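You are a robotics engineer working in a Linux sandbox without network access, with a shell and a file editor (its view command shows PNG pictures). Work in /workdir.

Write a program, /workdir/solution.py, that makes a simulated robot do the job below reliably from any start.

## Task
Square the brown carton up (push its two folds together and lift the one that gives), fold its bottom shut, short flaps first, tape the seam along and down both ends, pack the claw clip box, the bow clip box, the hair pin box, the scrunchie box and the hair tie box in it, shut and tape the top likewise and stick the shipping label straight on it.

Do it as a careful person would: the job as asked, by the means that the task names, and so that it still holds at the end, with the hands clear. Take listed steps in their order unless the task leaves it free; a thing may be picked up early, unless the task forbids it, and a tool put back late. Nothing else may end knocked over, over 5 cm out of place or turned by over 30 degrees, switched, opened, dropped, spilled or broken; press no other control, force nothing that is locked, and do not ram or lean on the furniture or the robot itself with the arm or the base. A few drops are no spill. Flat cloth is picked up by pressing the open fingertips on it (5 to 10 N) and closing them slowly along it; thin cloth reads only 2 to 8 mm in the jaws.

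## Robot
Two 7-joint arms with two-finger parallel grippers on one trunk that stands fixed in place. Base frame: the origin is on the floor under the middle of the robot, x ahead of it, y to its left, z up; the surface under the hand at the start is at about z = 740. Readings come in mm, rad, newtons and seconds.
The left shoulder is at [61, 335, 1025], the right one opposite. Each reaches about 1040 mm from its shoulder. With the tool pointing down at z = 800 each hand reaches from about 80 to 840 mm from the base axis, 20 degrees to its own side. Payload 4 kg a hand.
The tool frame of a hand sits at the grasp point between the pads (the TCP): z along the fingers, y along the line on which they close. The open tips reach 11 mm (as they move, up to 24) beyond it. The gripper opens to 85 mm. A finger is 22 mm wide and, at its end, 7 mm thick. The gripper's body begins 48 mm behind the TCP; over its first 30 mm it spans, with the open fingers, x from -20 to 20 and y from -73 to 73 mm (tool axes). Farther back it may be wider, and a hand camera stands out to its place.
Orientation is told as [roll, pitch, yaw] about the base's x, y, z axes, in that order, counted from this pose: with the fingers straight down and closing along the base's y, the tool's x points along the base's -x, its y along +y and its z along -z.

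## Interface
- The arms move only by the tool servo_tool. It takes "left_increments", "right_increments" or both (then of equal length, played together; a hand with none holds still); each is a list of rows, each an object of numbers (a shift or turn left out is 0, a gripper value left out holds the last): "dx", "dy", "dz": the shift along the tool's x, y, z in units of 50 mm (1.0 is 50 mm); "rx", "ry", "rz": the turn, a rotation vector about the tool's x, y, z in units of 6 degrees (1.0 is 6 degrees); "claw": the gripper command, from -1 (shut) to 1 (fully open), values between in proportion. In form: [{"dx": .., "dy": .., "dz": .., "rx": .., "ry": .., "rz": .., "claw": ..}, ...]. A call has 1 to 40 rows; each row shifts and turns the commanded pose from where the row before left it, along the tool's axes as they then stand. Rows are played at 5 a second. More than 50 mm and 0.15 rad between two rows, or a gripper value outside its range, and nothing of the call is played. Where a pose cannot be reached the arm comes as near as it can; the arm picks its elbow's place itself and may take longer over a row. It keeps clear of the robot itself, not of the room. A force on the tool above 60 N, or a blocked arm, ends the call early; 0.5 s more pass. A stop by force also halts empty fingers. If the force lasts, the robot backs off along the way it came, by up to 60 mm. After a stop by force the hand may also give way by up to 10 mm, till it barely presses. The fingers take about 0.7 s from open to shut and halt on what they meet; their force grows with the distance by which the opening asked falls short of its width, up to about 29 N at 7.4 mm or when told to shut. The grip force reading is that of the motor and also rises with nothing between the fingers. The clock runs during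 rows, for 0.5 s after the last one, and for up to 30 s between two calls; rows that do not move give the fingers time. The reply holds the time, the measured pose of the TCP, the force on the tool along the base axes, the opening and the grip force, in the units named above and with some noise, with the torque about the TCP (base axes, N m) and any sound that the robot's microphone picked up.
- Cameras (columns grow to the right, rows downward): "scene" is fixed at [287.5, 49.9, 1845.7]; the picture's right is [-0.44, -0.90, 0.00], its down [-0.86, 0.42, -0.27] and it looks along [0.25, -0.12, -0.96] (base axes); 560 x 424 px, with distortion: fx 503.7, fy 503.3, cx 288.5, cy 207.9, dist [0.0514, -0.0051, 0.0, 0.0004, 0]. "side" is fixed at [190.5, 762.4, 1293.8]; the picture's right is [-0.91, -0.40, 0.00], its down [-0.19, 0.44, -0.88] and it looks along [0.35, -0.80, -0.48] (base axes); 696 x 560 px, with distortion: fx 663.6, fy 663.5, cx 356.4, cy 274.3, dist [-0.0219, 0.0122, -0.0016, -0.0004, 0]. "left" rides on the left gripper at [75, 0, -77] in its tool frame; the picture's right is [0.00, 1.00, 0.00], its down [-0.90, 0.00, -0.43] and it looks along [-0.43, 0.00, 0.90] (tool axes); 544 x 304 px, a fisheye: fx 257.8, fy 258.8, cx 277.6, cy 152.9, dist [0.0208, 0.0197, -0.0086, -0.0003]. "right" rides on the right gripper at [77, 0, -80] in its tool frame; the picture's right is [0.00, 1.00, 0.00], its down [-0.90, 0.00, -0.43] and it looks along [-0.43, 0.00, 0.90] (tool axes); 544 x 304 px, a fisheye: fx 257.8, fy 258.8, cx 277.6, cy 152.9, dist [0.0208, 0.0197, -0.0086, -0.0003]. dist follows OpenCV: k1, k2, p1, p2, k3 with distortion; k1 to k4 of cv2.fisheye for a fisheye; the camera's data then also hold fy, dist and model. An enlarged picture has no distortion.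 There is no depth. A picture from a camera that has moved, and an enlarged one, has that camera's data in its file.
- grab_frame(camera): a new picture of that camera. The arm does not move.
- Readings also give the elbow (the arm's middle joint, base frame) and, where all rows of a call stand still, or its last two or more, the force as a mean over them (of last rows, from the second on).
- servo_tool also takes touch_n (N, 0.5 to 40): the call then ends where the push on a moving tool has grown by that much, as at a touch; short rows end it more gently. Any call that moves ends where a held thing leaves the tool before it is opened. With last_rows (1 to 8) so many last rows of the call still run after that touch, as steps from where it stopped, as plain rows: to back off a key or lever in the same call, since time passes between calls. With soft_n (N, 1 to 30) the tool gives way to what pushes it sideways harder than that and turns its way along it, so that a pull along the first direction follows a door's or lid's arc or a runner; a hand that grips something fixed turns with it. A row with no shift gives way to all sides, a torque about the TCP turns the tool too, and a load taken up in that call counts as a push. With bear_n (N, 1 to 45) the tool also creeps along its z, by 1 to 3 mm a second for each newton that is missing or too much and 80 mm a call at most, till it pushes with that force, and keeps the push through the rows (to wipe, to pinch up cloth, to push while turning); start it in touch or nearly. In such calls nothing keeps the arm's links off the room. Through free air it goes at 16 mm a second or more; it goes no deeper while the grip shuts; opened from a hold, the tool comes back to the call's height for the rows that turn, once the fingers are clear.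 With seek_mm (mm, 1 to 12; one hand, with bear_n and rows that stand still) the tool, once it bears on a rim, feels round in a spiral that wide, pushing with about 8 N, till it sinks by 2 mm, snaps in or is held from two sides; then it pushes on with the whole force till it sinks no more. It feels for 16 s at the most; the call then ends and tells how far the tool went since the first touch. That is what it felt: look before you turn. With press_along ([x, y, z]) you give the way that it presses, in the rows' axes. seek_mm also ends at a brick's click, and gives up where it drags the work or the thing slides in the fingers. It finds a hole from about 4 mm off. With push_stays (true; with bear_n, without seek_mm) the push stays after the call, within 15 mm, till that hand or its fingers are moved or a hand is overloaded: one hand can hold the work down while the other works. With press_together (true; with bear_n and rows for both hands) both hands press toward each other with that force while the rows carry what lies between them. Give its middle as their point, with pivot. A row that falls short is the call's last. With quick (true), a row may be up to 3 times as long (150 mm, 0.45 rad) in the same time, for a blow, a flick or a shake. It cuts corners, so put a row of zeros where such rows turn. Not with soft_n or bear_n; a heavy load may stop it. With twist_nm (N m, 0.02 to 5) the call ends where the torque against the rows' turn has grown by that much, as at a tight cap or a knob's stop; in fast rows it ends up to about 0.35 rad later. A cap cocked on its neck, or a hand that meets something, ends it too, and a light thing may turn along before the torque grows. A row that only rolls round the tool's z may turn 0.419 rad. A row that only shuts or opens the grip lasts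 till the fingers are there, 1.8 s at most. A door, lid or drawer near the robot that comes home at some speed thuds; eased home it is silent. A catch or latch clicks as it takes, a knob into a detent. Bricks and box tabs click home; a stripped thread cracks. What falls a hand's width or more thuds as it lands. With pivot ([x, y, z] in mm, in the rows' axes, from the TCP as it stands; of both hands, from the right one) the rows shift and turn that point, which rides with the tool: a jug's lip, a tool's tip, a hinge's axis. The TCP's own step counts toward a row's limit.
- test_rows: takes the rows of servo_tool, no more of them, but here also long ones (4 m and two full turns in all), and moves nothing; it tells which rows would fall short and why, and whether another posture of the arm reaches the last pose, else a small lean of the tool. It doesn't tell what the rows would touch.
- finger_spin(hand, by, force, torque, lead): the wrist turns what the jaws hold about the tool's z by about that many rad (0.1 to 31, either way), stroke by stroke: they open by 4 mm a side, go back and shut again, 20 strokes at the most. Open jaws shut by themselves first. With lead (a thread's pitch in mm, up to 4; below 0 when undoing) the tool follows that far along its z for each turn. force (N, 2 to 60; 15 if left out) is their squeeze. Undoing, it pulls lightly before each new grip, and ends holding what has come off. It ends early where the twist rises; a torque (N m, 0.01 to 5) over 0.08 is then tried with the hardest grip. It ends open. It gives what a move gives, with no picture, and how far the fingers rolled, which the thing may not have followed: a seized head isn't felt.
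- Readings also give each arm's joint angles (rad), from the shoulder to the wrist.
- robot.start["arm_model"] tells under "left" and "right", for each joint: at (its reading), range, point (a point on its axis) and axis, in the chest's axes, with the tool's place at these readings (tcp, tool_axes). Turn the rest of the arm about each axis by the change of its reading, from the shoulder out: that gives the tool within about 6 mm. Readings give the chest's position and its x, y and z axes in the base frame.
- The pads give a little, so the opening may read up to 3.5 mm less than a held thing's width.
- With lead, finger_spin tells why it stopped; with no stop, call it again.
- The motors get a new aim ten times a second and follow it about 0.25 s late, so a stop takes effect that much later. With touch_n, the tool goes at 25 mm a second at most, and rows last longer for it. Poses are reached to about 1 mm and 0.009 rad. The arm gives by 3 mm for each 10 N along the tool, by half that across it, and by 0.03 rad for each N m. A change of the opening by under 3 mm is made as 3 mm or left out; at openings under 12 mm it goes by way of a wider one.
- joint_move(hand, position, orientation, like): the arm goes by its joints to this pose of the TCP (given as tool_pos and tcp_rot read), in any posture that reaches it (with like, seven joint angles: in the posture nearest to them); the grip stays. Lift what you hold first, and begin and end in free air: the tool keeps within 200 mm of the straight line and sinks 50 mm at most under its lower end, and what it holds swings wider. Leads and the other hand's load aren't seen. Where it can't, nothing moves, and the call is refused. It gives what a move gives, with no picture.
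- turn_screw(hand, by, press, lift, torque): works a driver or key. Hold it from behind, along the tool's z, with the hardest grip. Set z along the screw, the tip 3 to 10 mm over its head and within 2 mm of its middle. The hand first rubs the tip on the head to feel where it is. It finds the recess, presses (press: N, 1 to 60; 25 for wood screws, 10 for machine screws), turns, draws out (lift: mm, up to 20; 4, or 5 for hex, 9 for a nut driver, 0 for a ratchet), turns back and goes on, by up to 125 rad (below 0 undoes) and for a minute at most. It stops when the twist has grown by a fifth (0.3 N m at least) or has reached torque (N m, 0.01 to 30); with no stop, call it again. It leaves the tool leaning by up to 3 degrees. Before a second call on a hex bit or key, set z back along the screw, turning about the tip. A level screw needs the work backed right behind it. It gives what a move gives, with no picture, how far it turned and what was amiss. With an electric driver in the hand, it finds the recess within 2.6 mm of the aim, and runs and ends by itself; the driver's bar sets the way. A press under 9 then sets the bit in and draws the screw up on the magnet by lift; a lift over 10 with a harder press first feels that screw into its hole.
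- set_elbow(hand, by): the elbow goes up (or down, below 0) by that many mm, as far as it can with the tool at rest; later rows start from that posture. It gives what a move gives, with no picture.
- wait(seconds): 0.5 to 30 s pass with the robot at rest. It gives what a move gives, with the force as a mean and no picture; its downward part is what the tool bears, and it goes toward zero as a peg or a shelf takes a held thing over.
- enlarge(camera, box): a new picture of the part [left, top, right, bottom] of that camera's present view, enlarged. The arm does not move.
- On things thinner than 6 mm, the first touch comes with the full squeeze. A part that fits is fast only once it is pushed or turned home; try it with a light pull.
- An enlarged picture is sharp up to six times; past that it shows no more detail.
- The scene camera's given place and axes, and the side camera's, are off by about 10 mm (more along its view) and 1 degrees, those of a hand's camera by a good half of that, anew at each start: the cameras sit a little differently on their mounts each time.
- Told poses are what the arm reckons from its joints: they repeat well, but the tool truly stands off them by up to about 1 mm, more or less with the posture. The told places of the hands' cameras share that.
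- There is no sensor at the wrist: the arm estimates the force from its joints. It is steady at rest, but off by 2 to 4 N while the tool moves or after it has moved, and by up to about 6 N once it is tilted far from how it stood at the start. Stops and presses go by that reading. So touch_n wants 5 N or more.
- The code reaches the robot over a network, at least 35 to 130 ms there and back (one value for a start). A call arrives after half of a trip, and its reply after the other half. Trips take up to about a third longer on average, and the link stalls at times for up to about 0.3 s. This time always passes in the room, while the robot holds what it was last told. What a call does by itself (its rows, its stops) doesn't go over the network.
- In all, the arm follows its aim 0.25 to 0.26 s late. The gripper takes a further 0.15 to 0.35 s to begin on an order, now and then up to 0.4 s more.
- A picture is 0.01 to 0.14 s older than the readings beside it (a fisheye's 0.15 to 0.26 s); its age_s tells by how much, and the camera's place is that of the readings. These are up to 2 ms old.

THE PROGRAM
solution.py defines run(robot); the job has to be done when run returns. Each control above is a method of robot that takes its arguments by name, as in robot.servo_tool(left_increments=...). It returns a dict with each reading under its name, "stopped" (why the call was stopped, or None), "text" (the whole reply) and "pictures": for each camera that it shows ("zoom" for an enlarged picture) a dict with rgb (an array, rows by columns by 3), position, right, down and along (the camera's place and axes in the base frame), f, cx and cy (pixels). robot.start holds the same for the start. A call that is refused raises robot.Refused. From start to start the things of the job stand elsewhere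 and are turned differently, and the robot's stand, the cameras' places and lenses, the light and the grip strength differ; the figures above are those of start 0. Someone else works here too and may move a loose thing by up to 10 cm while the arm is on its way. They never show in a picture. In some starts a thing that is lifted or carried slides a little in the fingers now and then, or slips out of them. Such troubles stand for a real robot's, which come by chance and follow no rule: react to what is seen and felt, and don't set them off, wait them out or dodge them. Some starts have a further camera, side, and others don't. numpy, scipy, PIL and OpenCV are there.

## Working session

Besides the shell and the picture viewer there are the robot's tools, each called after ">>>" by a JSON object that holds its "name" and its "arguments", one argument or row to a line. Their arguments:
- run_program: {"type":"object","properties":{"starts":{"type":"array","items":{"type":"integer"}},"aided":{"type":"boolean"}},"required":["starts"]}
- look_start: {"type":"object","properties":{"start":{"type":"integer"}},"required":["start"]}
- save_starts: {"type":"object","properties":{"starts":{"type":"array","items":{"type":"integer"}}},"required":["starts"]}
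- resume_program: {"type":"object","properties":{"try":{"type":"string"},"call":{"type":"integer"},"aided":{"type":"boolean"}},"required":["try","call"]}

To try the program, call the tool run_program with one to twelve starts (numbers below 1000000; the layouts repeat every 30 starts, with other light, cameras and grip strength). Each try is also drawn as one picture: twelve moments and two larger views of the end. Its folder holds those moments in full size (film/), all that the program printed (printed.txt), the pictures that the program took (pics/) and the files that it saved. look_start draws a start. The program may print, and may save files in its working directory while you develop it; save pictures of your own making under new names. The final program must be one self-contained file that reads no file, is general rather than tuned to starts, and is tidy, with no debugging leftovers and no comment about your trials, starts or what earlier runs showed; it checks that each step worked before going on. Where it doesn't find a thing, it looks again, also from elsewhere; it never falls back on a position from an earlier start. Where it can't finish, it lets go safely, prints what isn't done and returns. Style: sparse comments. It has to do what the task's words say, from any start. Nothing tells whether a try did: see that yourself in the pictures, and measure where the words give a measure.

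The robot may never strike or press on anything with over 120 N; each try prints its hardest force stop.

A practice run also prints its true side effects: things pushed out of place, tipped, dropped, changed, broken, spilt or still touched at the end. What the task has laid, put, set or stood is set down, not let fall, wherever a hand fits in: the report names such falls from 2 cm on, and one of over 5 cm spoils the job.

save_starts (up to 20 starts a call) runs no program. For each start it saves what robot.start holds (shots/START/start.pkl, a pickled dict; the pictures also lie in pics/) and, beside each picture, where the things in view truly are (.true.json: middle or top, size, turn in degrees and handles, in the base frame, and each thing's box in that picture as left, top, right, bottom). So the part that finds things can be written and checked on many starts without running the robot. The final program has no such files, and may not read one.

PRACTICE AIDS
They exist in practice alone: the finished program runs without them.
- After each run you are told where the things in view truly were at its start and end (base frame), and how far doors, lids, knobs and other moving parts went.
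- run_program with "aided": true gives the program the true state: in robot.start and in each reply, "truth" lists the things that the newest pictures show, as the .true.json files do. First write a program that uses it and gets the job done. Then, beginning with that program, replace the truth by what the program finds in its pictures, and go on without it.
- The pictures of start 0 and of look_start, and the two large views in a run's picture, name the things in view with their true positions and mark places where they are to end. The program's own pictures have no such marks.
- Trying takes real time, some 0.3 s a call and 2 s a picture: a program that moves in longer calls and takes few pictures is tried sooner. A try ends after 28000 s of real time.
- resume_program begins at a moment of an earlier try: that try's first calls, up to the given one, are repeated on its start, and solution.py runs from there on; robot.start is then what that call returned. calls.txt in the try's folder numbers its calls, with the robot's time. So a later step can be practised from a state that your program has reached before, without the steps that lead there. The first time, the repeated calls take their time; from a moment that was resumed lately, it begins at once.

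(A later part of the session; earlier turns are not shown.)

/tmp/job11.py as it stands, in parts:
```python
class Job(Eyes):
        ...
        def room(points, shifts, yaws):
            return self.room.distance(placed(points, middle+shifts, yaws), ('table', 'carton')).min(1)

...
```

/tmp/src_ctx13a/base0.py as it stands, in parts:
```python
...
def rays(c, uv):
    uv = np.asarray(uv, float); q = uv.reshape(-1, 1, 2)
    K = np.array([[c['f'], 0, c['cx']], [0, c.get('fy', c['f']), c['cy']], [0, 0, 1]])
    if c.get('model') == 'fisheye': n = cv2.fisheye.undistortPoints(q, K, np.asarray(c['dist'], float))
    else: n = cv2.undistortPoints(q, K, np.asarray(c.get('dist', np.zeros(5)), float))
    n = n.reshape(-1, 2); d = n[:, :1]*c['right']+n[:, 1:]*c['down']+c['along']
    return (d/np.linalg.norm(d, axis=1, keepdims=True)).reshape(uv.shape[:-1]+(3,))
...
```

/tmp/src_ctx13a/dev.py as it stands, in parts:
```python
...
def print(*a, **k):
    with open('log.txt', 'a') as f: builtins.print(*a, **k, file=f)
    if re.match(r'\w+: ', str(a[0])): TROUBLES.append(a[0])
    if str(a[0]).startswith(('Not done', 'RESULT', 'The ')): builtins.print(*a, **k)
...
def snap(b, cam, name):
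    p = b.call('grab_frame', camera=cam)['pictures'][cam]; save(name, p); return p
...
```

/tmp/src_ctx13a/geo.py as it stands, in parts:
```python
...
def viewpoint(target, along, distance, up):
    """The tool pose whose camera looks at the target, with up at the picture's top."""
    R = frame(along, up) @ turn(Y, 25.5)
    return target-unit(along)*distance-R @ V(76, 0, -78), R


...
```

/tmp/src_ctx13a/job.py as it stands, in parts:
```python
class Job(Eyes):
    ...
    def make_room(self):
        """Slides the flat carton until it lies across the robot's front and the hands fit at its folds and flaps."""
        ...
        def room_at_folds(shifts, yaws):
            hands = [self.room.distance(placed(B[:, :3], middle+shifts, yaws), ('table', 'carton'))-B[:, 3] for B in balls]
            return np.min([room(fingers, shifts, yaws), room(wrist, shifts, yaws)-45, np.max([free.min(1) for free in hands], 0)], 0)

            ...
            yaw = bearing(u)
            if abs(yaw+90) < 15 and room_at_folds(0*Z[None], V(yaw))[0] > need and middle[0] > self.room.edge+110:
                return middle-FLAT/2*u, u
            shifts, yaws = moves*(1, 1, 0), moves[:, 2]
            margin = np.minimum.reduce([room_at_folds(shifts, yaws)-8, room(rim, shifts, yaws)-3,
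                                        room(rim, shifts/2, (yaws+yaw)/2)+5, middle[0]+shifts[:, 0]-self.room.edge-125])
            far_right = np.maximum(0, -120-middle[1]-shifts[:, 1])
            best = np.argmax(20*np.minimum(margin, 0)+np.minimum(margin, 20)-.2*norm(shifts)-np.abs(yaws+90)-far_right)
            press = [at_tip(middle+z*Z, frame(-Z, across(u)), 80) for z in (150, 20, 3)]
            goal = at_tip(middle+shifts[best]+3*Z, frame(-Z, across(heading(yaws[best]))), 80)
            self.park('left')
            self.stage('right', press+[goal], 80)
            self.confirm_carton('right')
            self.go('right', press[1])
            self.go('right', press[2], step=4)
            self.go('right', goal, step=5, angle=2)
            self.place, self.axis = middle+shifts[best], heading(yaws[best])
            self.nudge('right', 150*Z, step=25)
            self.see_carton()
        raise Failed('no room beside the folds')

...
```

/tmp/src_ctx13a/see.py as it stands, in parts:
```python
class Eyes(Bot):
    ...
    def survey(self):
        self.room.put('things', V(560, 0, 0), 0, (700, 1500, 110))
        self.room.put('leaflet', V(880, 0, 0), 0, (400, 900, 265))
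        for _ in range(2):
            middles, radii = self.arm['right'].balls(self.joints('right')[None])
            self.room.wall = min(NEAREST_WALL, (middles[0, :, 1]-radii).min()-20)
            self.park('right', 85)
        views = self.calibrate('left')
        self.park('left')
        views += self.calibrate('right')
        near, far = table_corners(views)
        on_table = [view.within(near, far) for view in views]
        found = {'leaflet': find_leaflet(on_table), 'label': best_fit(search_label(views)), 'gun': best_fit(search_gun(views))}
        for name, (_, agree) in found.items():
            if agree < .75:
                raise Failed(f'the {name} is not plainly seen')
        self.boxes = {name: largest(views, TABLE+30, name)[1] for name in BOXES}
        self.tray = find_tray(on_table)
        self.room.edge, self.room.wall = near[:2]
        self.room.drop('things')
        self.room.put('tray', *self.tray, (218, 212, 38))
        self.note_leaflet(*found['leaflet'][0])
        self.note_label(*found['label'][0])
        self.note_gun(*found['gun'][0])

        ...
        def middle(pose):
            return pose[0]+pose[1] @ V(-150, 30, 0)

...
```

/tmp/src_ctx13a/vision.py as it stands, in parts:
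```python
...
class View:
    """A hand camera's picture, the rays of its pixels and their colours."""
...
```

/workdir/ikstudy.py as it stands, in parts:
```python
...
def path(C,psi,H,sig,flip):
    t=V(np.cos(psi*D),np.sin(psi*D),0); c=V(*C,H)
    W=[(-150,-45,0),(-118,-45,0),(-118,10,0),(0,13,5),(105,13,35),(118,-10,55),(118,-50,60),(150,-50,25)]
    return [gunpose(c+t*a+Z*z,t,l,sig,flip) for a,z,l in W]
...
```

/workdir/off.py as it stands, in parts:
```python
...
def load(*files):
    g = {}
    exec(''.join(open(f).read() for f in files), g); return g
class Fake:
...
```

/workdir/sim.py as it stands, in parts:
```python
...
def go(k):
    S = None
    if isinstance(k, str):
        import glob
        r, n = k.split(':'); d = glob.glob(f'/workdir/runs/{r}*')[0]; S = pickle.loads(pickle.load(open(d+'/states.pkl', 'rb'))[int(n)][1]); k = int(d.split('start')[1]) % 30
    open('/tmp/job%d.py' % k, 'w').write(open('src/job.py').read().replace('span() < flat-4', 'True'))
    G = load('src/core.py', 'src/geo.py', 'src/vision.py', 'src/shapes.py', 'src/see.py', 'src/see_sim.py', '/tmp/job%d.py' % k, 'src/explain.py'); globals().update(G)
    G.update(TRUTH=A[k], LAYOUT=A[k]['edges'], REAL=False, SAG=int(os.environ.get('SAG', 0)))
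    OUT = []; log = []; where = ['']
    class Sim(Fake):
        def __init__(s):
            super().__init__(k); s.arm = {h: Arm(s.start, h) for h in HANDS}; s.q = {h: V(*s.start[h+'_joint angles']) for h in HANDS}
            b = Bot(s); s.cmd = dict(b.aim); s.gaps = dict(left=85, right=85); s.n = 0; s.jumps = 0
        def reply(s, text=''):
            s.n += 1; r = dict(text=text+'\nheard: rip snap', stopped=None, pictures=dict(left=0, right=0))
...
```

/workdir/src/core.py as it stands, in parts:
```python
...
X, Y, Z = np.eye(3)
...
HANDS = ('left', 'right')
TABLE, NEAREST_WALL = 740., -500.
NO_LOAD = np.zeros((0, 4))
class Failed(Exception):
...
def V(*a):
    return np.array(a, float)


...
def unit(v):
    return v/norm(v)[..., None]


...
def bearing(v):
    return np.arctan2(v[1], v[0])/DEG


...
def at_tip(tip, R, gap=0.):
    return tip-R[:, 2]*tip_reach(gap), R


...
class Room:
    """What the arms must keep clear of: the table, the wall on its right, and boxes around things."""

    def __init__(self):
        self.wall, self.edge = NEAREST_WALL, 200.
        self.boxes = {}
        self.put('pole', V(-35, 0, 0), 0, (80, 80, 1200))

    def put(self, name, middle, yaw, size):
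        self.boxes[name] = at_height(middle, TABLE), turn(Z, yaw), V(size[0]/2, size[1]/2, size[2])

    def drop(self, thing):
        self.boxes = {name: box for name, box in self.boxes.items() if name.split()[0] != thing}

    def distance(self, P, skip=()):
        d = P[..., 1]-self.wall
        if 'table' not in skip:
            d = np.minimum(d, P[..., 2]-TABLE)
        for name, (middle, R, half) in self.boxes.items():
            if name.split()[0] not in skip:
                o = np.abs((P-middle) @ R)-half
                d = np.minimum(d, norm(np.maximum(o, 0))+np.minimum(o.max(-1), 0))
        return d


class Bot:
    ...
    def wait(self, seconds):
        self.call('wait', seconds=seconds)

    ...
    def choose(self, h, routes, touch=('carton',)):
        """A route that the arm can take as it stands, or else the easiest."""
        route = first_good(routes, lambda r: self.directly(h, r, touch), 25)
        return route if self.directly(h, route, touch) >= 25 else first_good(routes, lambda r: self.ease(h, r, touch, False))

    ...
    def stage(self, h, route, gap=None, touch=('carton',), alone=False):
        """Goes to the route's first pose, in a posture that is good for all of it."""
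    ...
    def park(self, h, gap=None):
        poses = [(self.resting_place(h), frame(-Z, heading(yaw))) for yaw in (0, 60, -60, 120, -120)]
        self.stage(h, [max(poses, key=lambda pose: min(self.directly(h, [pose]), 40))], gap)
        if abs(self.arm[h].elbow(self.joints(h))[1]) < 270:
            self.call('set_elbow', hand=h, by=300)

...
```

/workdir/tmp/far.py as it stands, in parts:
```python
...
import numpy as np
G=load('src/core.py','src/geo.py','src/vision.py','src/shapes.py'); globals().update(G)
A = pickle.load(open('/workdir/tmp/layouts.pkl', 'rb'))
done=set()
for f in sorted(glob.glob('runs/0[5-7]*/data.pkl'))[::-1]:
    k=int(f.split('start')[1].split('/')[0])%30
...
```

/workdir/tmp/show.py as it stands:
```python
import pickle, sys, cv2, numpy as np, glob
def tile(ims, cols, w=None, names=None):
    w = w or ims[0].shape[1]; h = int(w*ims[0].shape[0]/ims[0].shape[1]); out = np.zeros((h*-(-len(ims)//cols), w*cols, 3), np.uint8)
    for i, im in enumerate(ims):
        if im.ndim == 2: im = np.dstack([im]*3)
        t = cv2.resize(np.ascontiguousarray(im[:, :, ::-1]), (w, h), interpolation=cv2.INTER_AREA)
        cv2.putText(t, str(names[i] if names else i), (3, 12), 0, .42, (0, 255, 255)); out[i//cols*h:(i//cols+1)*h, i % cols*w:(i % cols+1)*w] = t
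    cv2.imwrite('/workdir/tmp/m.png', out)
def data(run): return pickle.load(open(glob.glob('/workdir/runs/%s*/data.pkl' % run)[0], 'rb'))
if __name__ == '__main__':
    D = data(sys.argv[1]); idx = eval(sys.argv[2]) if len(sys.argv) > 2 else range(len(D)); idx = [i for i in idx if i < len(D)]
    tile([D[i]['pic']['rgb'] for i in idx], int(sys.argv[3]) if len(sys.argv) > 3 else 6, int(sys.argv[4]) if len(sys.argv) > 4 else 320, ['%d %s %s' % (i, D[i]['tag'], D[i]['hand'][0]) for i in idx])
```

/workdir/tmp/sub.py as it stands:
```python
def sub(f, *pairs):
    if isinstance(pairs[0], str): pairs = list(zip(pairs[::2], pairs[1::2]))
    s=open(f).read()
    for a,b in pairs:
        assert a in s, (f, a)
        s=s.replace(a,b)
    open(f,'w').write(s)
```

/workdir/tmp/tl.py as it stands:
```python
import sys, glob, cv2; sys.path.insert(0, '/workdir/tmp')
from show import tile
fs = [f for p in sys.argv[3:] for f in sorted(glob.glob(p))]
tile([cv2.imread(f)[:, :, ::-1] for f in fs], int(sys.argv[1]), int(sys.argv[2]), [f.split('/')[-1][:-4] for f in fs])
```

>>> {"name": "run_program", "arguments": {
  "starts": [135,134],
  "aided": true
}}

```text
start 135: the program ran to its end; ended at 24 s after 15 calls; force stops 0; side effects: none; picture: runs/076_start135/film.png
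truly, at the start (base frame, mm): brown carton middle [444.0, -99.0, 742.0], turned -100.0 degrees; claw clip box middle [323.0, -484.0, 761.0], turned 43.0 degrees; brown carton inside top [405.0, -92.0, 818.0], turned -100.0 degrees; bow clip box middle [399.0, -421.0, 757.0], turned 38.0 degrees; hair pin box middle [364.0, -538.0, 754.0], turned 39.0 degrees; scrunchie box middle [471.0, -497.0, 761.0], turned 45.0 degrees; hair tie box middle [407.0, -585.0, 758.0], turned 42.0 degrees; shipping label middle [437.0, 361.0, 815.0], turned -93.0 degrees; brown carton left bottom flap middle [371.0, -56.0, 748.0], turned to 0.0 degrees (shut 90.0, open 0.0); brown carton front bottom flap middle [362.0, -85.0, 742.0], turned to 0.0 degrees (shut 90.0, open 0.0); brown carton left wall middle [449.0, -69.0, 748.0], turned to 2.0 degrees (shut 90.0, open 0.0); white order tray middle [402.0, -503.0, 747.0], turned 41.0 degrees; brown carton left top flap middle [528.0, -82.0, 748.0], turned to 0.0 degrees (shut 90.0, open 0.0); brown carton front top flap middle [527.0, -113.0, 742.0], turned to 0.0 degrees (shut 90.0, open 0.0); brown carton back bottom flap middle [337.0, -233.0, 751.0], turned to 0.0 degrees (shut 90.0, open 0.0); brown carton back wall middle [420.0, -247.0, 751.0], turned to 178.0 degrees (shut 90.0, open 0.0)
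truly, at the end (base frame, mm): brown carton middle [444.0, -99.0, 742.0], turned -100.0 degrees; claw clip box middle [323.0, -484.0, 761.0], turned 43.0 degrees; brown carton inside top [405.0, -92.0, 818.0], turned -100.0 degrees; bow clip box middle [399.0, -421.0, 757.0], turned 38.0 degrees; hair pin box middle [364.0, -538.0, 754.0], turned 39.0 degrees; scrunchie box middle [471.0, -497.0, 761.0], turned 45.0 degrees; hair tie box middle [407.0, -585.0, 758.0], turned 42.0 degrees; shipping label middle [437.0, 361.0, 815.0], turned -93.0 degrees; brown carton back wall middle [420.0, -247.0, 751.0], turned to 178.0 degrees (shut 90.0, open 0.0); brown carton back top flap middle [502.0, -261.0, 751.0], turned to 0.0 degrees (shut 90.0, open 0.0); brown carton back bottom flap middle [337.0, -233.0, 751.0], turned to 0.0 degrees (shut 90.0, open 0.0); brown carton front top flap middle [527.0, -113.0, 742.0], turned to 0.0 degrees (shut 90.0, open 0.0); brown carton left wall middle [449.0, -69.0, 748.0], turned to 2.0 degrees (shut 90.0, open 0.0); brown carton front bottom flap middle [362.0, -85.0, 742.0], turned to 0.0 degrees (shut 90.0, open 0.0); brown carton left top flap middle [528.0, -82.0, 748.0], turned to 0.0 degrees (shut 90.0, open 0.0); white order tray middle [402.0, -503.0, 747.0], turned 41.0 degrees
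truly, parts that move: brown carton left bottom flap turns from 90 (shut) to 0 (open) degrees: 0 at the start, 0 to 0 on the way, 0 at the end; brown carton front bottom flap turns from 90 (shut) to 0 (open) degrees: 0 at the start, 0 to 0 on the way, 0 at the end; brown carton left wall turns from 90 (shut) to 0 (open) degrees: 2 at the start, 2 to 2 on the way, 2 at the end; brown carton left top flap turns from 90 (shut) to 0 (open) degrees: 0 at the start, 0 to 0 on the way, 0 at the end; brown carton front top flap turns from 90 (shut) to 0 (open) degrees: 0 at the start, 0 to 0 on the way, 0 at the end; brown carton back bottom flap turns from 90 (shut) to 0 (open) degrees: 0 at the start, 0 to 0 on the way, 0 at the end; brown carton back wall turns from 90 (shut) to 0 (open) degrees: 178 at the start, 178 to 178 on the way, 178 at the end; brown carton right top flap turns from 90 (shut) to 0 (open) degrees: -0 at the start, -0 to -0 on the way, -0 at the end
RESULT the left arm has no clear way
RESULT the left arm has no clear way

start 134: the program ran to its end; ended at 48 s after 22 calls; force stops 0; side effects: none; picture: runs/076_start134/film.png
truly, at the start (base frame, mm): brown carton middle [505.0, 66.0, 742.0], turned -123.0 degrees; claw clip box middle [682.0, -422.0, 761.0], turned -130.0 degrees; brown carton inside top [472.0, 88.0, 818.0], turned -123.0 degrees; bow clip box middle [615.0, -493.0, 757.0], turned -135.0 degrees; hair pin box middle [635.0, -373.0, 754.0], turned -134.0 degrees; scrunchie box middle [534.0, -427.0, 761.0], turned -128.0 degrees; hair tie box middle [586.0, -331.0, 758.0], turned -131.0 degrees; shipping label middle [534.0, 466.0, 815.0], turned -80.0 degrees; brown carton left wall middle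 [522.0, 91.0, 748.0], turned to 2.0 degrees (shut 90.0, open 0.0); brown carton left top flap middle [589.0, 48.0, 748.0], turned to 0.0 degrees (shut 90.0, open 0.0); brown carton left bottom flap middle [455.0, 135.0, 748.0], turned to 0.0 degrees (shut 90.0, open 0.0); brown carton front top flap middle [576.0, 20.0, 742.0], turned to 0.0 degrees (shut 90.0, open 0.0); brown carton front bottom flap middle [435.0, 112.0, 742.0], turned to 0.0 degrees (shut 90.0, open 0.0); brown carton back wall middle [424.0, -60.0, 751.0], turned to 178.0 degrees (shut 90.0, open 0.0); blue tape gun middle [532.0, 293.0, 769.0], turned -3.0 degrees; brown carton back top flap middle [494.0, -105.0, 751.0], turned to 0.0 degrees (shut 90.0, open 0.0)
truly, at the end (base frame, mm): brown carton middle [505.0, 66.0, 742.0], turned -123.0 degrees; claw clip box middle [682.0, -422.0, 761.0], turned -130.0 degrees; brown carton inside top [472.0, 88.0, 818.0], turned -123.0 degrees; bow clip box middle [615.0, -493.0, 757.0], turned -135.0 degrees; hair pin box middle [635.0, -373.0, 754.0], turned -134.0 degrees; scrunchie box middle [534.0, -427.0, 761.0], turned -128.0 degrees; hair tie box middle [586.0, -331.0, 758.0], turned -131.0 degrees; shipping label middle [534.0, 466.0, 815.0], turned -80.0 degrees; brown carton back top flap middle [494.0, -105.0, 751.0], turned to 0.0 degrees (shut 90.0, open 0.0); brown carton back wall middle [424.0, -60.0, 751.0], turned to 178.0 degrees (shut 90.0, open 0.0); white order tray middle [601.0, -413.0, 747.0], turned -132.0 degrees; brown carton right bottom flap middle [340.0, -41.0, 744.0], turned to -0.0 degrees (shut 90.0, open 0.0)
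truly, parts that move: brown carton left wall turns from 90 (shut) to 0 (open) degrees: 2 at the start, 2 to 2 on the way, 2 at the end; brown carton left top flap turns from 90 (shut) to 0 (open) degrees: 0 at the start, 0 to 0 on the way, 0 at the end; brown carton left bottom flap turns from 90 (shut) to 0 (open) degrees: 0 at the start, 0 to 0 on the way, 0 at the end; brown carton front top flap turns from 90 (shut) to 0 (open) degrees: 0 at the start, 0 to 0 on the way, 0 at the end; brown carton front bottom flap turns from 90 (shut) to 0 (open) degrees: 0 at the start, 0 to 0 on the way, 0 at the end; brown carton back wall turns from 90 (shut) to 0 (open) degrees: 178 at the start, 178 to 178 on the way, 178 at the end; brown carton back top flap turns from 90 (shut) to 0 (open) degrees: 0 at the start, 0 to 0 on the way, 0 at the end; brown carton back bottom flap turns from 90 (shut) to 0 (open) degrees: 0 at the start, 0 to 0 on the way, 0 at the end
RESULT the left arm has no clear way
RESULT the left arm has no clear way
```

```bash
cd /workdir && ls runs/076_*/up*.png && python3 tmp/tl.py 2 544 "runs/076_*/up*.png"
```

```text
runs/076_start134/up1.png
runs/076_start135/up1.png
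```

View /workdir/tmp/m.png

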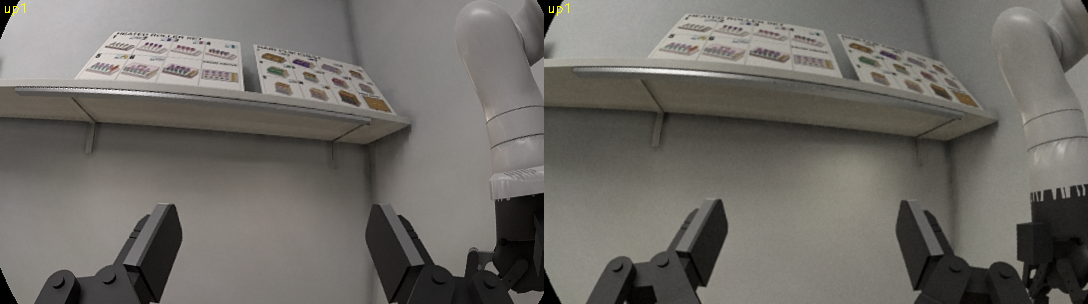

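```bash
cd /workdir && cat > tmp/q.py <<'EOF'
import sys; sys.path[:0]=['tmp','.']
from off import *
G=load('src/core.py','src/geo.py','src/vision.py'); globals().update(G)
np.set_printoptions(precision=0, suppress=True)
for s,far,wall,pts in ((134,1100,-595,dict(front_r=(411,123),front_l=(2,87),back_l=(2,112),back_r=(368,144),lamp_l=(16,94),lamp_r=(372,122),br=(89,152))),(135,1000,-695,dict(front_r=(453,119),front_l=(2,68),back_l=(2,103),back_r=(404,141),lamp_l=(30,76),lamp_r=(415,117),br=(112,147)))):
    p=pickle.load(open(f'runs/076_start{s}/up1.pkl','rb')); v=View(p,(V(0,0,0),np.eye(3)),85)
    print(s,v.place)
    for n,(u,w) in pts.items():
        r=v.rays[w,u]; print(n,'at back wall',v.place+r*(far-v.place[0])/r[0],'at side wall',v.place+r*(wall-v.place[1])/r[1], 'at far-300', v.place+r*(far-300-v.place[0])/r[0], 'far-250', v.place+r*(far-250-v.place[0])/r[0])
EOF
python3 tmp/q.py
```

```text
134 [ 328.    1. 1249.]
front_r at back wall [1100. -850. 1620.] at side wall [ 869. -595. 1509.] at far-300 [ 800. -519. 1476.] far-250 [ 850. -574. 1500.]
front_l at back wall [1100.  815. 1617.] at side wall [-237. -595.  980.] at far-300 [ 800.  499. 1474.] far-250 [ 850.  551. 1498.]
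back_l at back wall [1100.  774. 1521.] at side wall [-267. -595. 1040.] at far-300 [ 800.  473. 1415.] far-250 [ 850.  523. 1433.]
back_r at back wall [1100. -591. 1501.] at side wall [1105. -595. 1503.] at far-300 [ 800. -361. 1403.] far-250 [ 850. -399. 1420.]
lamp_l at back wall [1100.  727. 1589.] at side wall [-305. -595.  970.] at far-300 [ 800.  445. 1457.] far-250 [ 850.  492. 1479.]
lamp_r at back wall [1100. -622. 1594.] at side wall [1066. -595. 1579.] at far-300 [ 800. -380. 1460.] far-250 [ 850. -420. 1482.]
br at back wall [1100.  367. 1405.] at side wall [-929. -595.  996.] at far-300 [ 800.  225. 1344.] far-250 [ 850.  248. 1354.]
135 [ 328.    1. 1249.]
front_r at back wall [ 1000. -1051.  1647.] at side wall [ 773. -695. 1513.] at far-300 [ 700. -581. 1470.] far-250 [ 750. -660. 1499.]
front_l at back wall [1000.  744. 1636.] at side wall [-302. -695.  887.] at far-300 [ 700.  412. 1463.] far-250 [ 750.  468. 1492.]
back_l at back wall [1000.  684. 1512.] at side wall [-357. -695.  982.] at far-300 [ 700.  379. 1395.] far-250 [ 750.  430. 1414.]
back_r at back wall [1000. -690. 1504.] at side wall [1005. -695. 1506.] at far-300 [ 700. -381. 1390.] far-250 [ 750. -433. 1409.]
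lamp_l at back wall [1000.  597. 1604.] at side wall [-457. -695.  834.] at far-300 [ 700.  331. 1446.] far-250 [ 750.  376. 1472.]
lamp_r at back wall [1000. -773. 1612.] at side wall [ 932. -695. 1575.] at far-300 [ 700. -427. 1450.] far-250 [ 750. -485. 1477.]
br at back wall [1000.  253. 1403.] at side wall [-1535.  -695.   823.] at far-300 [ 700.  140. 1334.] far-250 [ 750.  159. 1346.]
```

```bash
cd /workdir && cat > tmp/e.py <<'EOF'
from sub import sub
sub('src/core.py', '''    """What the arms must keep clear of: the table, the wall on its right, and boxes around things."""

    def __init__(self):
        self.wall, self.edge = NEAREST_WALL, 200.
        self.boxes = {}
        self.put('pole', V(-35, 0, 0), 0, (80, 80, 1200))
''', '''    """What the arms must keep clear of: the table, the wall on its right, the shelf above it, and boxes around things."""

    def __init__(self):
        self.boxes = {}
        self.put('pole', V(-35, 0, 0), 0, (80, 80, 1200))
        self.set_corner(NEAREST_EDGE, NEAREST_WALL)

    def set_corner(self, edge, wall):
        self.edge, self.wall = edge, wall
        self.boxes['shelf'] = V(edge+830, 0, 1930), np.eye(3), V(300, 1500, 500)
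''', "TABLE, NEAREST_WALL = 740., -500.", "TABLE, NEAREST_EDGE, NEAREST_WALL = 740., 190., -500.")
sub('src/see.py', "self.room.edge, self.room.wall = near[:2]", "self.room.set_corner(*near[:2])")
EOF
python3 tmp/e.py; cat > exp/up.py <<'EOF'

def run(robot):
    b = Job(robot)
    b.room.put('things', V(560, 0, 0), 0, (700, 1500, 110))
    b.park('right', 85)
    for n, (p, along) in enumerate(((V(450, 450, 1300), V(0.2, 1, -.1)), (V(330, 200, 1550), V(0, 0, 1)), (V(250, 560, 1300), V(-.8, 1, -.1)), (V(350, 100, 1500), V(-.6, -1, .2)))):
        try:
            b.stage('left', b.choose('left', [[viewpoint(p+300*unit(along), along, 300, up)] for up in (Z+.01*X, X+.01*Z, -X+.01*Z, -Z+.01*X, Y, -Y)], ()), 85, ())
            b.wait(.5)
            snap(b, 'left', 'up%d' % n)
        except Failed as e: print('RESULT', e)
EOF
python3 build.py real add=exp/up.py; grep -v "jm " runs/075_start122/log.txt | sed -n 1,48p | cut -c1-130; grep -v "jm " runs/075_start134/log.txt | sed -n 4,22p | cut -c1-130;  grep -v "jm " runs/075_start126/log.txt | sed -n 4,22p | cut -c1-130
```

```text
#0 find the things t=0
    survey @0+12 edge 198 wall -644 mounts [array([ 0.7, -0.3,  8.9, -0.6,  0.3, -0.3]), array([ 2.7,  3.7, 11.4, -0.4,  0.4,  0.3
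survey t=84 l[-1,0,3] r[2,0,1] bw=178 lw=2 | c[441,-56,742] y-131 t0
#1 square the carton up t=84
    see_carton @12 roll 0 [395,-112] yaw -130 shear 2 flaps [0,0,-2,0] err [3,1] 0.8 true 2 [0,0,0,0] [98]
    confirm carton [-3,-1,0] 0.98
    see_carton @14 roll 0 [408,-78] yaw -117 shear 2 flaps [1,0,-4,1] err [2,1] 0.3 true 2 [0,0,0,0] [98]
    confirm carton [-2,-1,0] 0.98
    see_carton @16 roll 0 [343,-100] yaw -94 shear 2 flaps [0,0,-5,1] err [1,1] 0.3 true 2 [0,0,0,0] [98]
    confirm carton [-2,-1,0] 0.97
    see_carton @18 roll 0 [340,-100] yaw -92 shear 2 flaps [0,0,-5,2] err [2,1] -0.1 true 2 [0,0,0,0] [98]
    confirm carton [-2,-1,0] 0.96
    see_carton @20 roll 0 [338,-100] yaw -91 shear 2 flaps [0,0,-6,1] err [2,1] 0.2 true 2 [0,0,0,0] [98]
    confirm carton [-2,-1,0] 0.96
    see_carton @22 roll 0 [338,-99] yaw -90 shear 2 flaps [0,0,-5,0] err [2,1] 0.2 true 2 [0,0,0,0] [98]
push_folds t=226 l[-4,-1,3] r[0,-1,0] bw=178 lw=2 | c[336,-26,742] y-90 t0
square_up t=226 l[-4,-1,3] r[0,-1,0] bw=178 lw=2 | c[336,-26,742] y-90 t0
square_up: no room beside the folds
    see_carton @23 roll 0 [338,-100] yaw -90 shear 1 flaps [0,0,-4,-1] err [2,1] 0.3 true 2 [0,0,0,0] [98]
    confirm carton [-2,-1,0] 0.96
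    see_carton @25 roll 0 [336,-99] yaw -88 shear 1 flaps [0,0,-4,-1] err [2,1] 0.6 true 2 [0,0,0,0] [98]
    confirm carton [-3,-2,0] 0.95
    see_carton @27 roll 0 [336,-99] yaw -88 shear 1 flaps [0,0,-4,-1] err [2,1] 0.1 true 2 [0,0,0,0] [98]
    confirm carton [-3,-2,0] 0.95
    see_carton @29 roll 0 [336,-100] yaw -88 shear 2 flaps [0,0,-3,-1] err [2,1] 0.4 true 2 [0,0,0,0] [98]
    confirm carton [-3,-1,0] 0.95
    see_carton @31 roll 0 [335,-100] yaw -87 shear 2 flaps [1,0,-4,-1] err [2,1] 0.1 true 2 [0,0,0,0] [98]
    confirm carton [-2,-1,0] 0.95
    see_carton @33 roll 0 [335,-100] yaw -87 shear 1 flaps [0,0,-5,-2] err [2,1] 0.5 true 2 [0,0,0,0] [98]
push_folds t=354 l[-3,-1,3] r[1,1,-1] bw=178 lw=2 | c[329,-26,742] y-87 t0
square_up t=354 l[-3,-1,3] r[1,1,-1] bw=178 lw=2 | c[329,-26,742] y-87 t0
square_up: no room beside the folds
    see_carton @34 roll 0 [335,-100] yaw -87 shear 1 flaps [0,0,-4,-1] err [2,1] 0.5 true 2 [0,0,0,0] [98]
    confirm carton [-3,-1,0] 0.96
    see_carton @36 roll 0 [334,-100] yaw -86 shear 1 flaps [0,0,-4,-2] err [2,1] 0.7 true 2 [0,0,0,0] [98]
    confirm carton [-3,-1,0] 0.95
    see_carton @38 roll 0 [334,-100] yaw -86 shear 2 flaps [0,0,-4,-2] err [2,1] 0.1 true 2 [0,0,0,0] [98]
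    confirm carton [-2,-1,0] 0.95
    see_carton @40 roll 0 [334,-100] yaw -86 shear 2 flaps [0,0,-5,-1] err [2,1] 0.3 true 2 [0,0,0,0] [98]
    confirm carton [-3,-1,0] 0.94
    see_carton @42 roll 0 [334,-100] yaw -85 shear 1 flaps [-1,0,-6,-1] err [2,1] 0.6 true 2 [0,0,0,0] [98]
    confirm carton [-2,-1,0] 0.95
    see_carton @44 roll 0 [334,-100] yaw -85 shear 1 flaps [0,0,-6,-1] err [2,1] 0.7 true 2 [0,0,0,0] [98]
push_folds t=481 l[-2,-1,5] r[1,0,0] bw=178 lw=2 | c[326,-26,742] y-86 t0
square_up t=481 l[-2,-1,5] r[1,0,0] bw=178 lw=2 | c[326,-26,742] y-86 t0
square_up: no room beside the folds
    see_carton @45 roll 0 [334,-100] yaw -85 shear 1 flaps [0,0,-5,-2] err [2,1] 0.7 true 2 [0,0,0,0] [98]
    confirm carton [-2,-1,0] 0.95
    survey @0+12 edge 297 wall -593 mounts [array([ 2. , -1.9,  5.6, -0.5,  0.4, -0.2]), array([ -3.3,  -0.2, -11.5,  -0.3,  -0.5,
survey t=100 l[3,0,-1] r[1,-1,-2] bw=178 lw=2 | c[505,66,742] y-123 t0
#1 square the carton up t=100
    set_elbow
    see_carton @12 roll 0 [464,5] yaw -123 shear 2 flaps [0,0,-2,-1] err [0,2] 0.1 true 2 [0,0,0,0] [98]
    confirm carton [1,-1,0] 0.98
    see_carton @14 roll 0 [453,-30] yaw -113 shear 2 flaps [0,0,-2,1] err [-1,2] -0.0 true 2 [0,0,0,0] [98]
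    confirm carton [1,-1,0] 0.98
    see_carton @16 roll 0 [448,-34] yaw -109 shear 2 flaps [0,0,-3,1] err [-1,2] -0.2 true 2 [0,0,0,0] [98]
    confirm carton [1,-1,0] 0.98
    see_carton @18 roll 0 [444,-38] yaw -107 shear 2 flaps [0,0,-3,1] err [-1,1] 0.3 true 2 [0,0,0,0] [98]
    confirm carton [1,-1,0] 0.98
    see_carton @20 roll 0 [442,-39] yaw -105 shear 2 flaps [-1,0,-3,0] err [-1,2] -0.1 true 2 [0,0,0,0] [98]
    confirm carton [1,-1,0] 0.98
    see_carton @22 roll 0 [441,-39] yaw -103 shear 2 flaps [-2,0,-2,-1] err [-1,1] 0.8 true 2 [0,0,0,0] [98]
push_folds t=257 l[0,-3,0] r[1,0,-1] bw=178 lw=2 | c[459,33,742] y-104 t0
square_up t=257 l[0,-3,0] r[1,0,-1] bw=178 lw=2 | c[459,33,742] y-104 t0
square_up: no room beside the folds
    see_carton @23 roll 0 [441,-39] yaw -103 shear 1 flaps [-1,0,-2,-1] err [-1,1] 0.7 true 2 [0,0,0,0] [98]
#1 square the carton up t=87
    see_carton @12 roll 0 [494,-64] yaw -62 shear 1 flaps [-2,0,-4,-1] err [-1,-2] 0.2 true 2 [0,0,0,0] [98]
    confirm carton [3,1,0] 0.98
    see_carton @14 roll 0 [483,-91] yaw -69 shear 1 flaps [-2,0,-4,-1] err [-1,-2] 0.3 true 2 [0,0,0,0] [98]
    confirm carton [4,0,0] 0.98
    see_carton @16 roll 0 [478,-98] yaw -70 shear 1 flaps [-2,0,-6,0] err [-1,-2] 0.4 true 2 [0,0,0,0] [98]
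    confirm carton [3,0,0] 0.98
    see_carton @18 roll 0 [477,-99] yaw -70 shear 1 flaps [-2,0,-6,0] err [-1,-2] 0.9 true 2 [0,0,0,0] [98]
    confirm carton [4,0,0] 0.98
    see_carton @20 roll 0 [475,-99] yaw -72 shear 1 flaps [-2,0,-4,-1] err [-1,-2] 0.6 true 2 [0,0,0,0] [98]
    confirm carton [3,0,0] 0.98
    see_carton @22 roll 0 [475,-98] yaw -75 shear 1 flaps [-2,0,-4,-1] err [-1,-2] 0.3 true 2 [0,0,0,0] [98]
push_folds t=236 l[-2,0,-2] r[-2,-1,2] bw=178 lw=2 | c[457,-24,742] y-75 t0
square_up t=236 l[-2,0,-2] r[-2,-1,2] bw=178 lw=2 | c[457,-24,742] y-75 t0
square_up: no room beside the folds
    see_carton @23 roll 0 [475,-98] yaw -75 shear 1 flaps [-2,0,-4,-2] err [-1,-2] 0.3 true 2 [0,0,0,0] [98]
    confirm carton [3,1,0] 0.98
    see_carton @25 roll 0 [473,-97] yaw -77 shear 1 flaps [-2,0,-5,0] err [-1,-2] 0.3 true 2 [0,0,0,0] [98]
    confirm carton [3,0,0] 0.98
```

>>> {"name": "run_program", "arguments": {
  "starts": [0],
  "aided": true
}}

```text
start 0: the program ran to its end; ended at 58 s after 23 calls; force stops 0; side effects: none; picture: runs/077_start0/film.png
truly, at the start (base frame, mm): brown carton middle [535.0, -16.0, 742.0], turned -103.0 degrees; claw clip box middle [573.0, -518.0, 761.0], turned 158.0 degrees; brown carton inside top [496.0, -7.0, 818.0], turned -103.0 degrees; bow clip box middle [484.0, -477.0, 757.0], turned 153.0 degrees; hair pin box middle [604.0, -458.0, 754.0], turned 154.0 degrees; scrunchie box middle [520.0, -380.0, 761.0], turned 160.0 degrees; hair tie box middle [628.0, -398.0, 758.0], turned 157.0 degrees; shipping label middle [596.0, 381.0, 815.0], turned -107.0 degrees; white order tray middle [556.0, -439.0, 747.0], turned 156.0 degrees; brown carton left wall middle [542.0, 14.0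, 748.0], turned to 2.0 degrees (shut 90.0, open 0.0); brown carton left bottom flap middle [464.0, 32.0, 748.0], turned to 0.0 degrees (shut 90.0, open 0.0); blue tape gun middle [596.0, 210.0, 769.0], turned -3.0 degrees; brown carton left top flap middle [619.0, -5.0, 748.0], turned to 0.0 degrees (shut 90.0, open 0.0); brown carton front bottom flap middle [453.0, 4.0, 742.0], turned to 0.0 degrees (shut 90.0, open 0.0); brown carton front top flap middle [616.0, -35.0, 742.0], turned to 0.0 degrees (shut 90.0, open 0.0); brown carton right top flap middle [572.0, -209.0, 744.0], turned to -0.0 degrees (shut 90.0, open 0.0)
truly, at the end (base frame, mm): brown carton middle [535.0, -16.0, 742.0], turned -103.0 degrees; claw clip box middle [573.0, -518.0, 761.0], turned 158.0 degrees; brown carton inside top [496.0, -7.0, 818.0], turned -103.0 degrees; bow clip box middle [484.0, -477.0, 757.0], turned 153.0 degrees; hair pin box middle [604.0, -458.0, 754.0], turned 154.0 degrees; scrunchie box middle [520.0, -380.0, 761.0], turned 160.0 degrees; hair tie box middle [628.0, -398.0, 758.0], turned 157.0 degrees; shipping label middle [596.0, 381.0, 815.0], turned -107.0 degrees; brown carton right bottom flap middle [416.0, -173.0, 744.0], turned to -0.0 degrees (shut 90.0, open 0.0); brown carton back wall middle [501.0, -162.0, 751.0], turned to 178.0 degrees (shut 90.0, open 0.0); brown carton back bottom flap middle [419.0, -142.0, 751.0], turned to 0.0 degrees (shut 90.0, open 0.0); brown carton back top flap middle [582.0, -181.0, 751.0], turned to 0.0 degrees (shut 90.0, open 0.0); white order tray middle [556.0, -439.0, 747.0], turned 156.0 degrees
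truly, parts that move: brown carton left wall turns from 90 (shut) to 0 (open) degrees: 2 at the start, 2 to 2 on the way, 2 at the end; brown carton left bottom flap turns from 90 (shut) to 0 (open) degrees: 0 at the start, 0 to 0 on the way, 0 at the end; brown carton left top flap turns from 90 (shut) to 0 (open) degrees: 0 at the start, 0 to 0 on the way, 0 at the end; brown carton front bottom flap turns from 90 (shut) to 0 (open) degrees: 0 at the start, 0 to 0 on the way, 0 at the end; brown carton front top flap turns from 90 (shut) to 0 (open) degrees: 0 at the start, 0 to 0 on the way, 0 at the end; brown carton right top flap turns from 90 (shut) to 0 (open) degrees: -0 at the start, -0 to -0 on the way, -0 at the end; brown carton back wall turns from 90 (shut) to 0 (open) degrees: 178 at the start, 178 to 178 on the way, 178 at the end; brown carton back bottom flap turns from 90 (shut) to 0 (open) degrees: 0 at the start, 0 to 0 on the way, 0 at the end
```

```bash
cd /workdir && python3 tmp/tl.py 2 450 "runs/077_*/up*.png" runs/075_start122/film/04* runs/075_start122/film/11*
```

```text
(no output)
```

View /workdir/tmp/m.png

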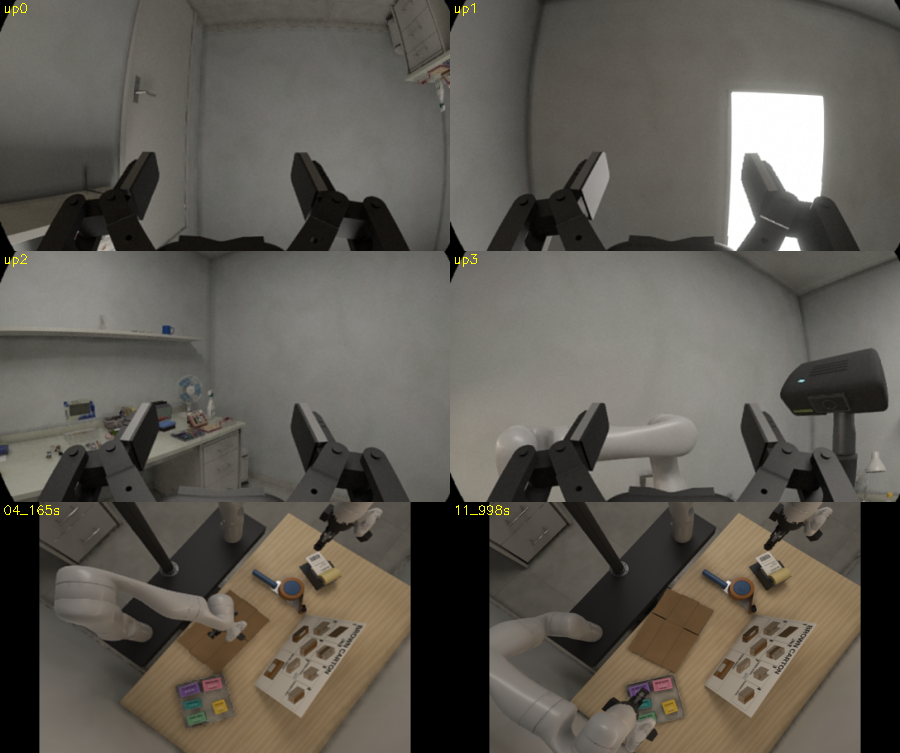

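```bash
cd /workdir && cat > tmp/mr.py <<'EOF'
import sys, glob; sys.path[:0]=['tmp','.']
from off import *
src=open('src/job.py').read()
a=src.index("            press = [at_tip(middle+z*Z"); b=src.index("        raise Failed('no room beside")
src=src[:a]+"""            print('  at',middle[:2].round(),round(yaw),'room %.1f'%room_at_folds(0*Z[None], V(yaw))[0],'parts',[round(float(x)) for x in (room(fingers,0*Z[None],V(yaw))[0],room(wrist,0*Z[None],V(yaw))[0]-45)],'plan',shifts[best][:2],yaws[best],'margin %.1f'%margin[best],'folds %.1f rim %.1f'%(room_at_folds(shifts[best][None],yaws[best][None])[0],room(rim,shifts[best][None],yaws[best][None])[0]), 'best margin %.1f'%margin.max(), moves[margin.argmax()]); return
"""+src[b:]
open('/tmp/j.py','w').write(src)
G=load('src/core.py','src/geo.py','src/vision.py','src/shapes.py','src/see.py','/tmp/j.py'); globals().update(G)
for run in sys.argv[1:]:
    d=glob.glob('runs/'+run)[0]; k=int(d.split('start')[1])%30
    S=pickle.loads(pickle.load(open(d+'/states.pkl','rb'))[1][1]); D=pickle.load(open(d+'/data.pkl','rb'))
    J=Job(Fake(k)); J.room.__dict__.update(S['room']); print(run, 'grip', )
    for w in [w for w in D if w['tag']=='confirm_carton' and w['me']['roll']==0 and w['me']['shear']<10][:7]:
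        J.place,J.axis=w['me']['place'],w['me']['axis']; r=J.make_room()
        if r: print('  ok at',J.place.round(),round(bearing(J.axis)))
EOF
python3 tmp/mr.py 075_start122 075_start134 075_start126 075_start118 075_start98
```

```text
075_start122 grip
  at [ 395. -112.] -130 room 39.6 parts [57, 138] plan [ 0. 54.] -78.0 margin -4.9 folds 3.1 rim 30.1 best margin -4.9 [  0.  54. -78.]
  at [408. -78.] -117 room 1.4 parts [49, 95] plan [-72. -24.] -78.0 margin 0.2 folds 11.5 rim 8.5 best margin 0.2 [-72. -24. -78.]
  at [ 343. -100.] -94 room -28.5 parts [37, -28] plan [-12.   0.] -78.0 margin 2.9 folds 10.9 rim 10.4 best margin 2.9 [-12.   0. -78.]
  at [ 340. -100.] -92 room -32.6 parts [35, -33] plan [-6.  0.] -78.0 margin 2.4 folds 11.0 rim 11.5 best margin 3.0 [-12.   0. -78.]
  at [ 338. -100.] -91 room -35.6 parts [33, -36] plan [-6.  0.] -78.0 margin 2.3 folds 11.2 rim 11.1 best margin 3.2 [-12.   0. -78.]
  at [ 338. -100.] -90 room -37.4 parts [31, -37] plan [-6.  0.] -78.0 margin 1.9 folds 10.8 rim 11.2 best margin 2.8 [-12.   0. -78.]
  at [336. -99.] -88 room -40.5 parts [29, -41] plan [0. 0.] -78.0 margin 2.1 folds 10.3 rim 9.5 best margin 2.3 [ -6.   0. -78.]
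075_start134 grip
  at [464.   5.] -123 room -6.8 parts [47, 220] plan [  0. -42.] -90.0 margin 20.6 folds 28.6 rim 48.9 best margin 39.9 [  0. -60. -82.]
  at [453. -30.] -113 room 21.6 parts [72, 139] plan [ 0. -6.] -90.0 margin 19.9 folds 27.9 rim 53.8 best margin 38.7 [ 12. -24. -82.]
  at [448. -34.] -109 room 19.6 parts [78, 116] plan [ 0. -6.] -90.0 margin 22.9 folds 30.9 rim 53.0 best margin 38.6 [ 18. -24. -82.]
  at [444. -38.] -107 room 21.1 parts [86, 100] plan [0. 0.] -90.0 margin 21.8 folds 29.8 rim 56.5 best margin 39.9 [ 18. -18. -82.]
  at [442. -39.] -105 room 20.5 parts [86, 92] plan [0. 0.] -90.0 margin 20.0 folds 30.5 rim 57.0 best margin 39.2 [ 24. -18. -82.]
  ok at [441. -39. 740.] -103
  ok at [441. -39. 740.] -103
075_start126 grip
  at [494. -64.] -62 room 18.1 parts [27, 158] plan [-24. -36.] -90.0 margin 3.6 folds 11.6 rim 8.1 best margin 19.2 [-96. -42. -78.]
  at [483. -91.] -69 room -7.7 parts [-8, 135] plan [-18. -12.] -90.0 margin 4.7 folds 13.4 rim 7.7 best margin 19.4 [-84. -12. -78.]
  at [478. -98.] -70 room -7.3 parts [-7, 131] plan [-12.  -6.] -90.0 margin 4.1 folds 12.1 rim 8.0 best margin 19.7 [-84.  -6. -78.]
  at [477. -99.] -70 room -6.6 parts [-7, 129] plan [-6.  0.] -90.0 margin 2.9 folds 10.9 rim 8.6 best margin 21.1 [-84.  -6. -78.]
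  at [475. -99.] -72 room -8.0 parts [-8, 119] plan [0. 0.] -90.0 margin 1.4 folds 9.4 rim 5.9 best margin 20.8 [-78.  -6. -78.]
  at [475. -98.] -75 room -6.7 parts [-7, 111] plan [0. 0.] -90.0 margin 2.0 folds 10.0 rim 6.5 best margin 20.5 [-78.  -6. -78.]
  at [473. -97.] -77 room -8.0 parts [-8, 103] plan [-6. -6.] -90.0 margin 3.6 folds 11.6 rim 8.1 best margin 19.7 [-78.  -6. -78.]
075_start118 grip
  at [436.   7.] -110 room 4.8 parts [14, 132] plan [-24.  12.] -90.0 margin 2.2 folds 10.2 rim 35.5 best margin 5.9 [-18.  12. -78.]
  at [422.  17.] -101 room -0.4 parts [16, 81] plan [-12.   0.] -90.0 margin 4.2 folds 12.2 rim 33.7 best margin 6.7 [-24.   0. -78.]
  at [417.  19.] -97 room -3.8 parts [16, 62] plan [-6.  0.] -90.0 margin 2.9 folds 10.9 rim 35.1 best margin 6.1 [ -6.   0. -78.]
  at [415.  20.] -94 room -3.4 parts [16, 50] plan [-6.  0.] -90.0 margin 2.4 folds 10.4 rim 36.7 best margin 6.7 [-36.  -6. -94.]
  at [415.  20.] -94 room -3.4 parts [16, 50] plan [-6.  0.] -90.0 margin 2.4 folds 10.4 rim 36.7 best margin 6.7 [-36.  -6. -94.]
075_start98 grip
  at [530.  32.] -104 room -11.1 parts [-3, 195] plan [-48. -30.] -78.0 margin -2.1 folds 6.2 rim 0.9 best margin -2.1 [-48. -30. -78.]
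  at [486.   8.] -85 room -11.1 parts [-2, 106] plan [-6. -6.] -78.0 margin -3.2 folds 5.1 rim -0.2 best margin -3.2 [ -6.  -6. -78.]
  at [483.   5.] -83 room -8.9 parts [-2, 101] plan [0. 0.] -78.0 margin -3.1 folds 4.9 rim 3.7 best margin -3.0 [ -6.   0. -78.]
  at [483.   5.] -82 room -7.3 parts [0, 101] plan [0. 0.] -78.0 margin -3.2 folds 4.8 rim 3.8 best margin -3.2 [ -6.   0. -78.]
  at [483.   5.] -82 room -6.6 parts [0, 101] plan [0. 0.] -78.0 margin -3.1 folds 4.9 rim 3.8 best margin -3.1 [ -6.   0. -78.]
  at [483.   5.] -82 room -6.6 parts [0, 101] plan [0. 0.] -78.0 margin -3.1 folds 4.9 rim 3.8 best margin -3.1 [ -6.   0. -78.]
```

```bash
cd /workdir && sed -n 179,204p runs/075_start134/log.txt | cut -c1-170; awk '$2>1125 && $2<1176' runs/075_start134/calls.txt | tr '\n' ';'; python3 tmp/show.py 075_start134 "[73,74,75,76,77]" 3 400
```

```text
    see_carton @70 roll 270 [500,-29] yaw -90 shear 89 flaps [2,2,0,1] err [-1,1] -0.0 true 89 [2,2,0,1] [96]
    confirm carton [0,1,0] 0.95
turn_carton t=1125 l[3,0,-3] r[-1,-3,0] lbf=94 ltf=1 lw=89 rbf=90 rtf=2 rw=89 | c[555,-86,787] y-136 t90
    see_carton @73 roll 270 [500,-31] yaw -136 shear 89 flaps [2,2,0,1] err [-1,1] -0.2 true 89 [1,2,0,1] [95]
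    confirm carton [0,0,0] 0.94
    see_carton @76+2 roll 270 [546,-77] yaw -138 shear 89 flaps [2,2,-9,-20] err [0,0] 0.1 true 89 [1,1,-9,-20] [93,93]
spread_long_flaps t=1174 l[-1,-3,0] r[0,-1,-3] btf=-20 bw=91 ftf=-9 ltf=1 lw=89 rbf=90 rtf=1 rw=89 | c[599,-133,787] y-138 t90
spread_long_flaps: a long flap does not stay open
    see_carton @78 roll 270 [546,-77] yaw -138 shear 89 flaps [2,2,-9,-20] err [-1,0] 0.1 true 89 [1,1,-9,-20] [94]
    confirm carton [1,1,0] 0.91
turn_carton t=1213 l[2,-2,-2] r[1,-2,0] btf=-20 ftf=-9 lbf=93 ltf=1 lw=89 rbf=90 rtf=1 rw=89 | c[555,-85,787] y-137 t90
    see_carton @81 roll 270 [501,-30] yaw -137 shear 89 flaps [1,1,-9,-20] err [0,0] 0.2 true 89 [1,1,-9,-20] [95]
    confirm carton [-1,1,0] 0.93
    see_carton @84 roll 270 [507,-35] yaw -137 shear 89 flaps [1,2,-28,-32] err [-1,0] 0.1 true 89 [1,1,-28,-32] [93]
spread_long_flaps t=1255 l[1,-1,-1] r[2,-1,-3] btf=-32 bw=91 ftf=-28 ltf=1 lw=89 rbf=90 rtf=1 rw=89 | c[561,-90,787] y-137 t90
#8 pack the claw clip box t=1255
    see_carton @85 roll 270 [506,-34] yaw -137 shear 89 flaps [2,3,-29,-29] err [-2,1] 0.2 true 89 [1,1,-28,-32] [94]
    see_box @86 [682,-420,761] up [0,0,10] err [0,2,0] 0 tilt 0 [98]
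    confirm claw clip box [-1,-1,0] 0.98
    confirm carton [2,-1,0] 0.93
    see_carton @89 roll 270 [506,-34] yaw -137 shear 89 flaps [2,2,-29,-29] err [-2,1] 0.3 true 89 [1,1,-28,-32] [94]
pack t=1306 l[2,-2,-1] r[0,-1,-2] bbf=90 btf=-32 bw=91 ftf=-28 ltf=1 lw=89 rtf=1 rw=89 | c[561,-90,787] y-137 t90
#9 pack the bow clip box t=1306
    see_carton @90 roll 270 [506,-33] yaw -137 shear 89 flaps [2,2,-29,-29] err [-1,2] 0.2 true 89 [1,1,-28,-32] [94]
    see_box @91 [615,-492,757] up [0,0,10] err [0,1,0] -0 tilt 0 [98]
    confirm bow clip box [0,0,0] 0.97
543 1129.6 s servo_tool;544 1133.1 s servo_tool;545 1134.2 s wait;546 1134.3 s grab_frame;547 1135.6 s servo_tool;548 1141.4 s servo_tool;549 1142.3 s servo_tool;550 1145.3 s servo_tool;551 1146.4 s wait;552 1146.5 s grab_frame;553 1147.7 s wait;554 1147.8 s grab_frame;555 1149.7 s servo_tool;556 1153.9 s servo_tool;557 1156.6 s wait;558 1158.2 s servo_tool;559 1159.8 s servo_tool;560 1162.6 s servo_tool;561 1168.1 s servo_tool;562 1169.2 s wait;563 1169.3 s grab_frame;564 1170.7 s servo_tool;565 1172.5 s servo_tool;566 1173.6 s wait;567 1173.7 s grab_frame;568 1175.8 s wait;
```

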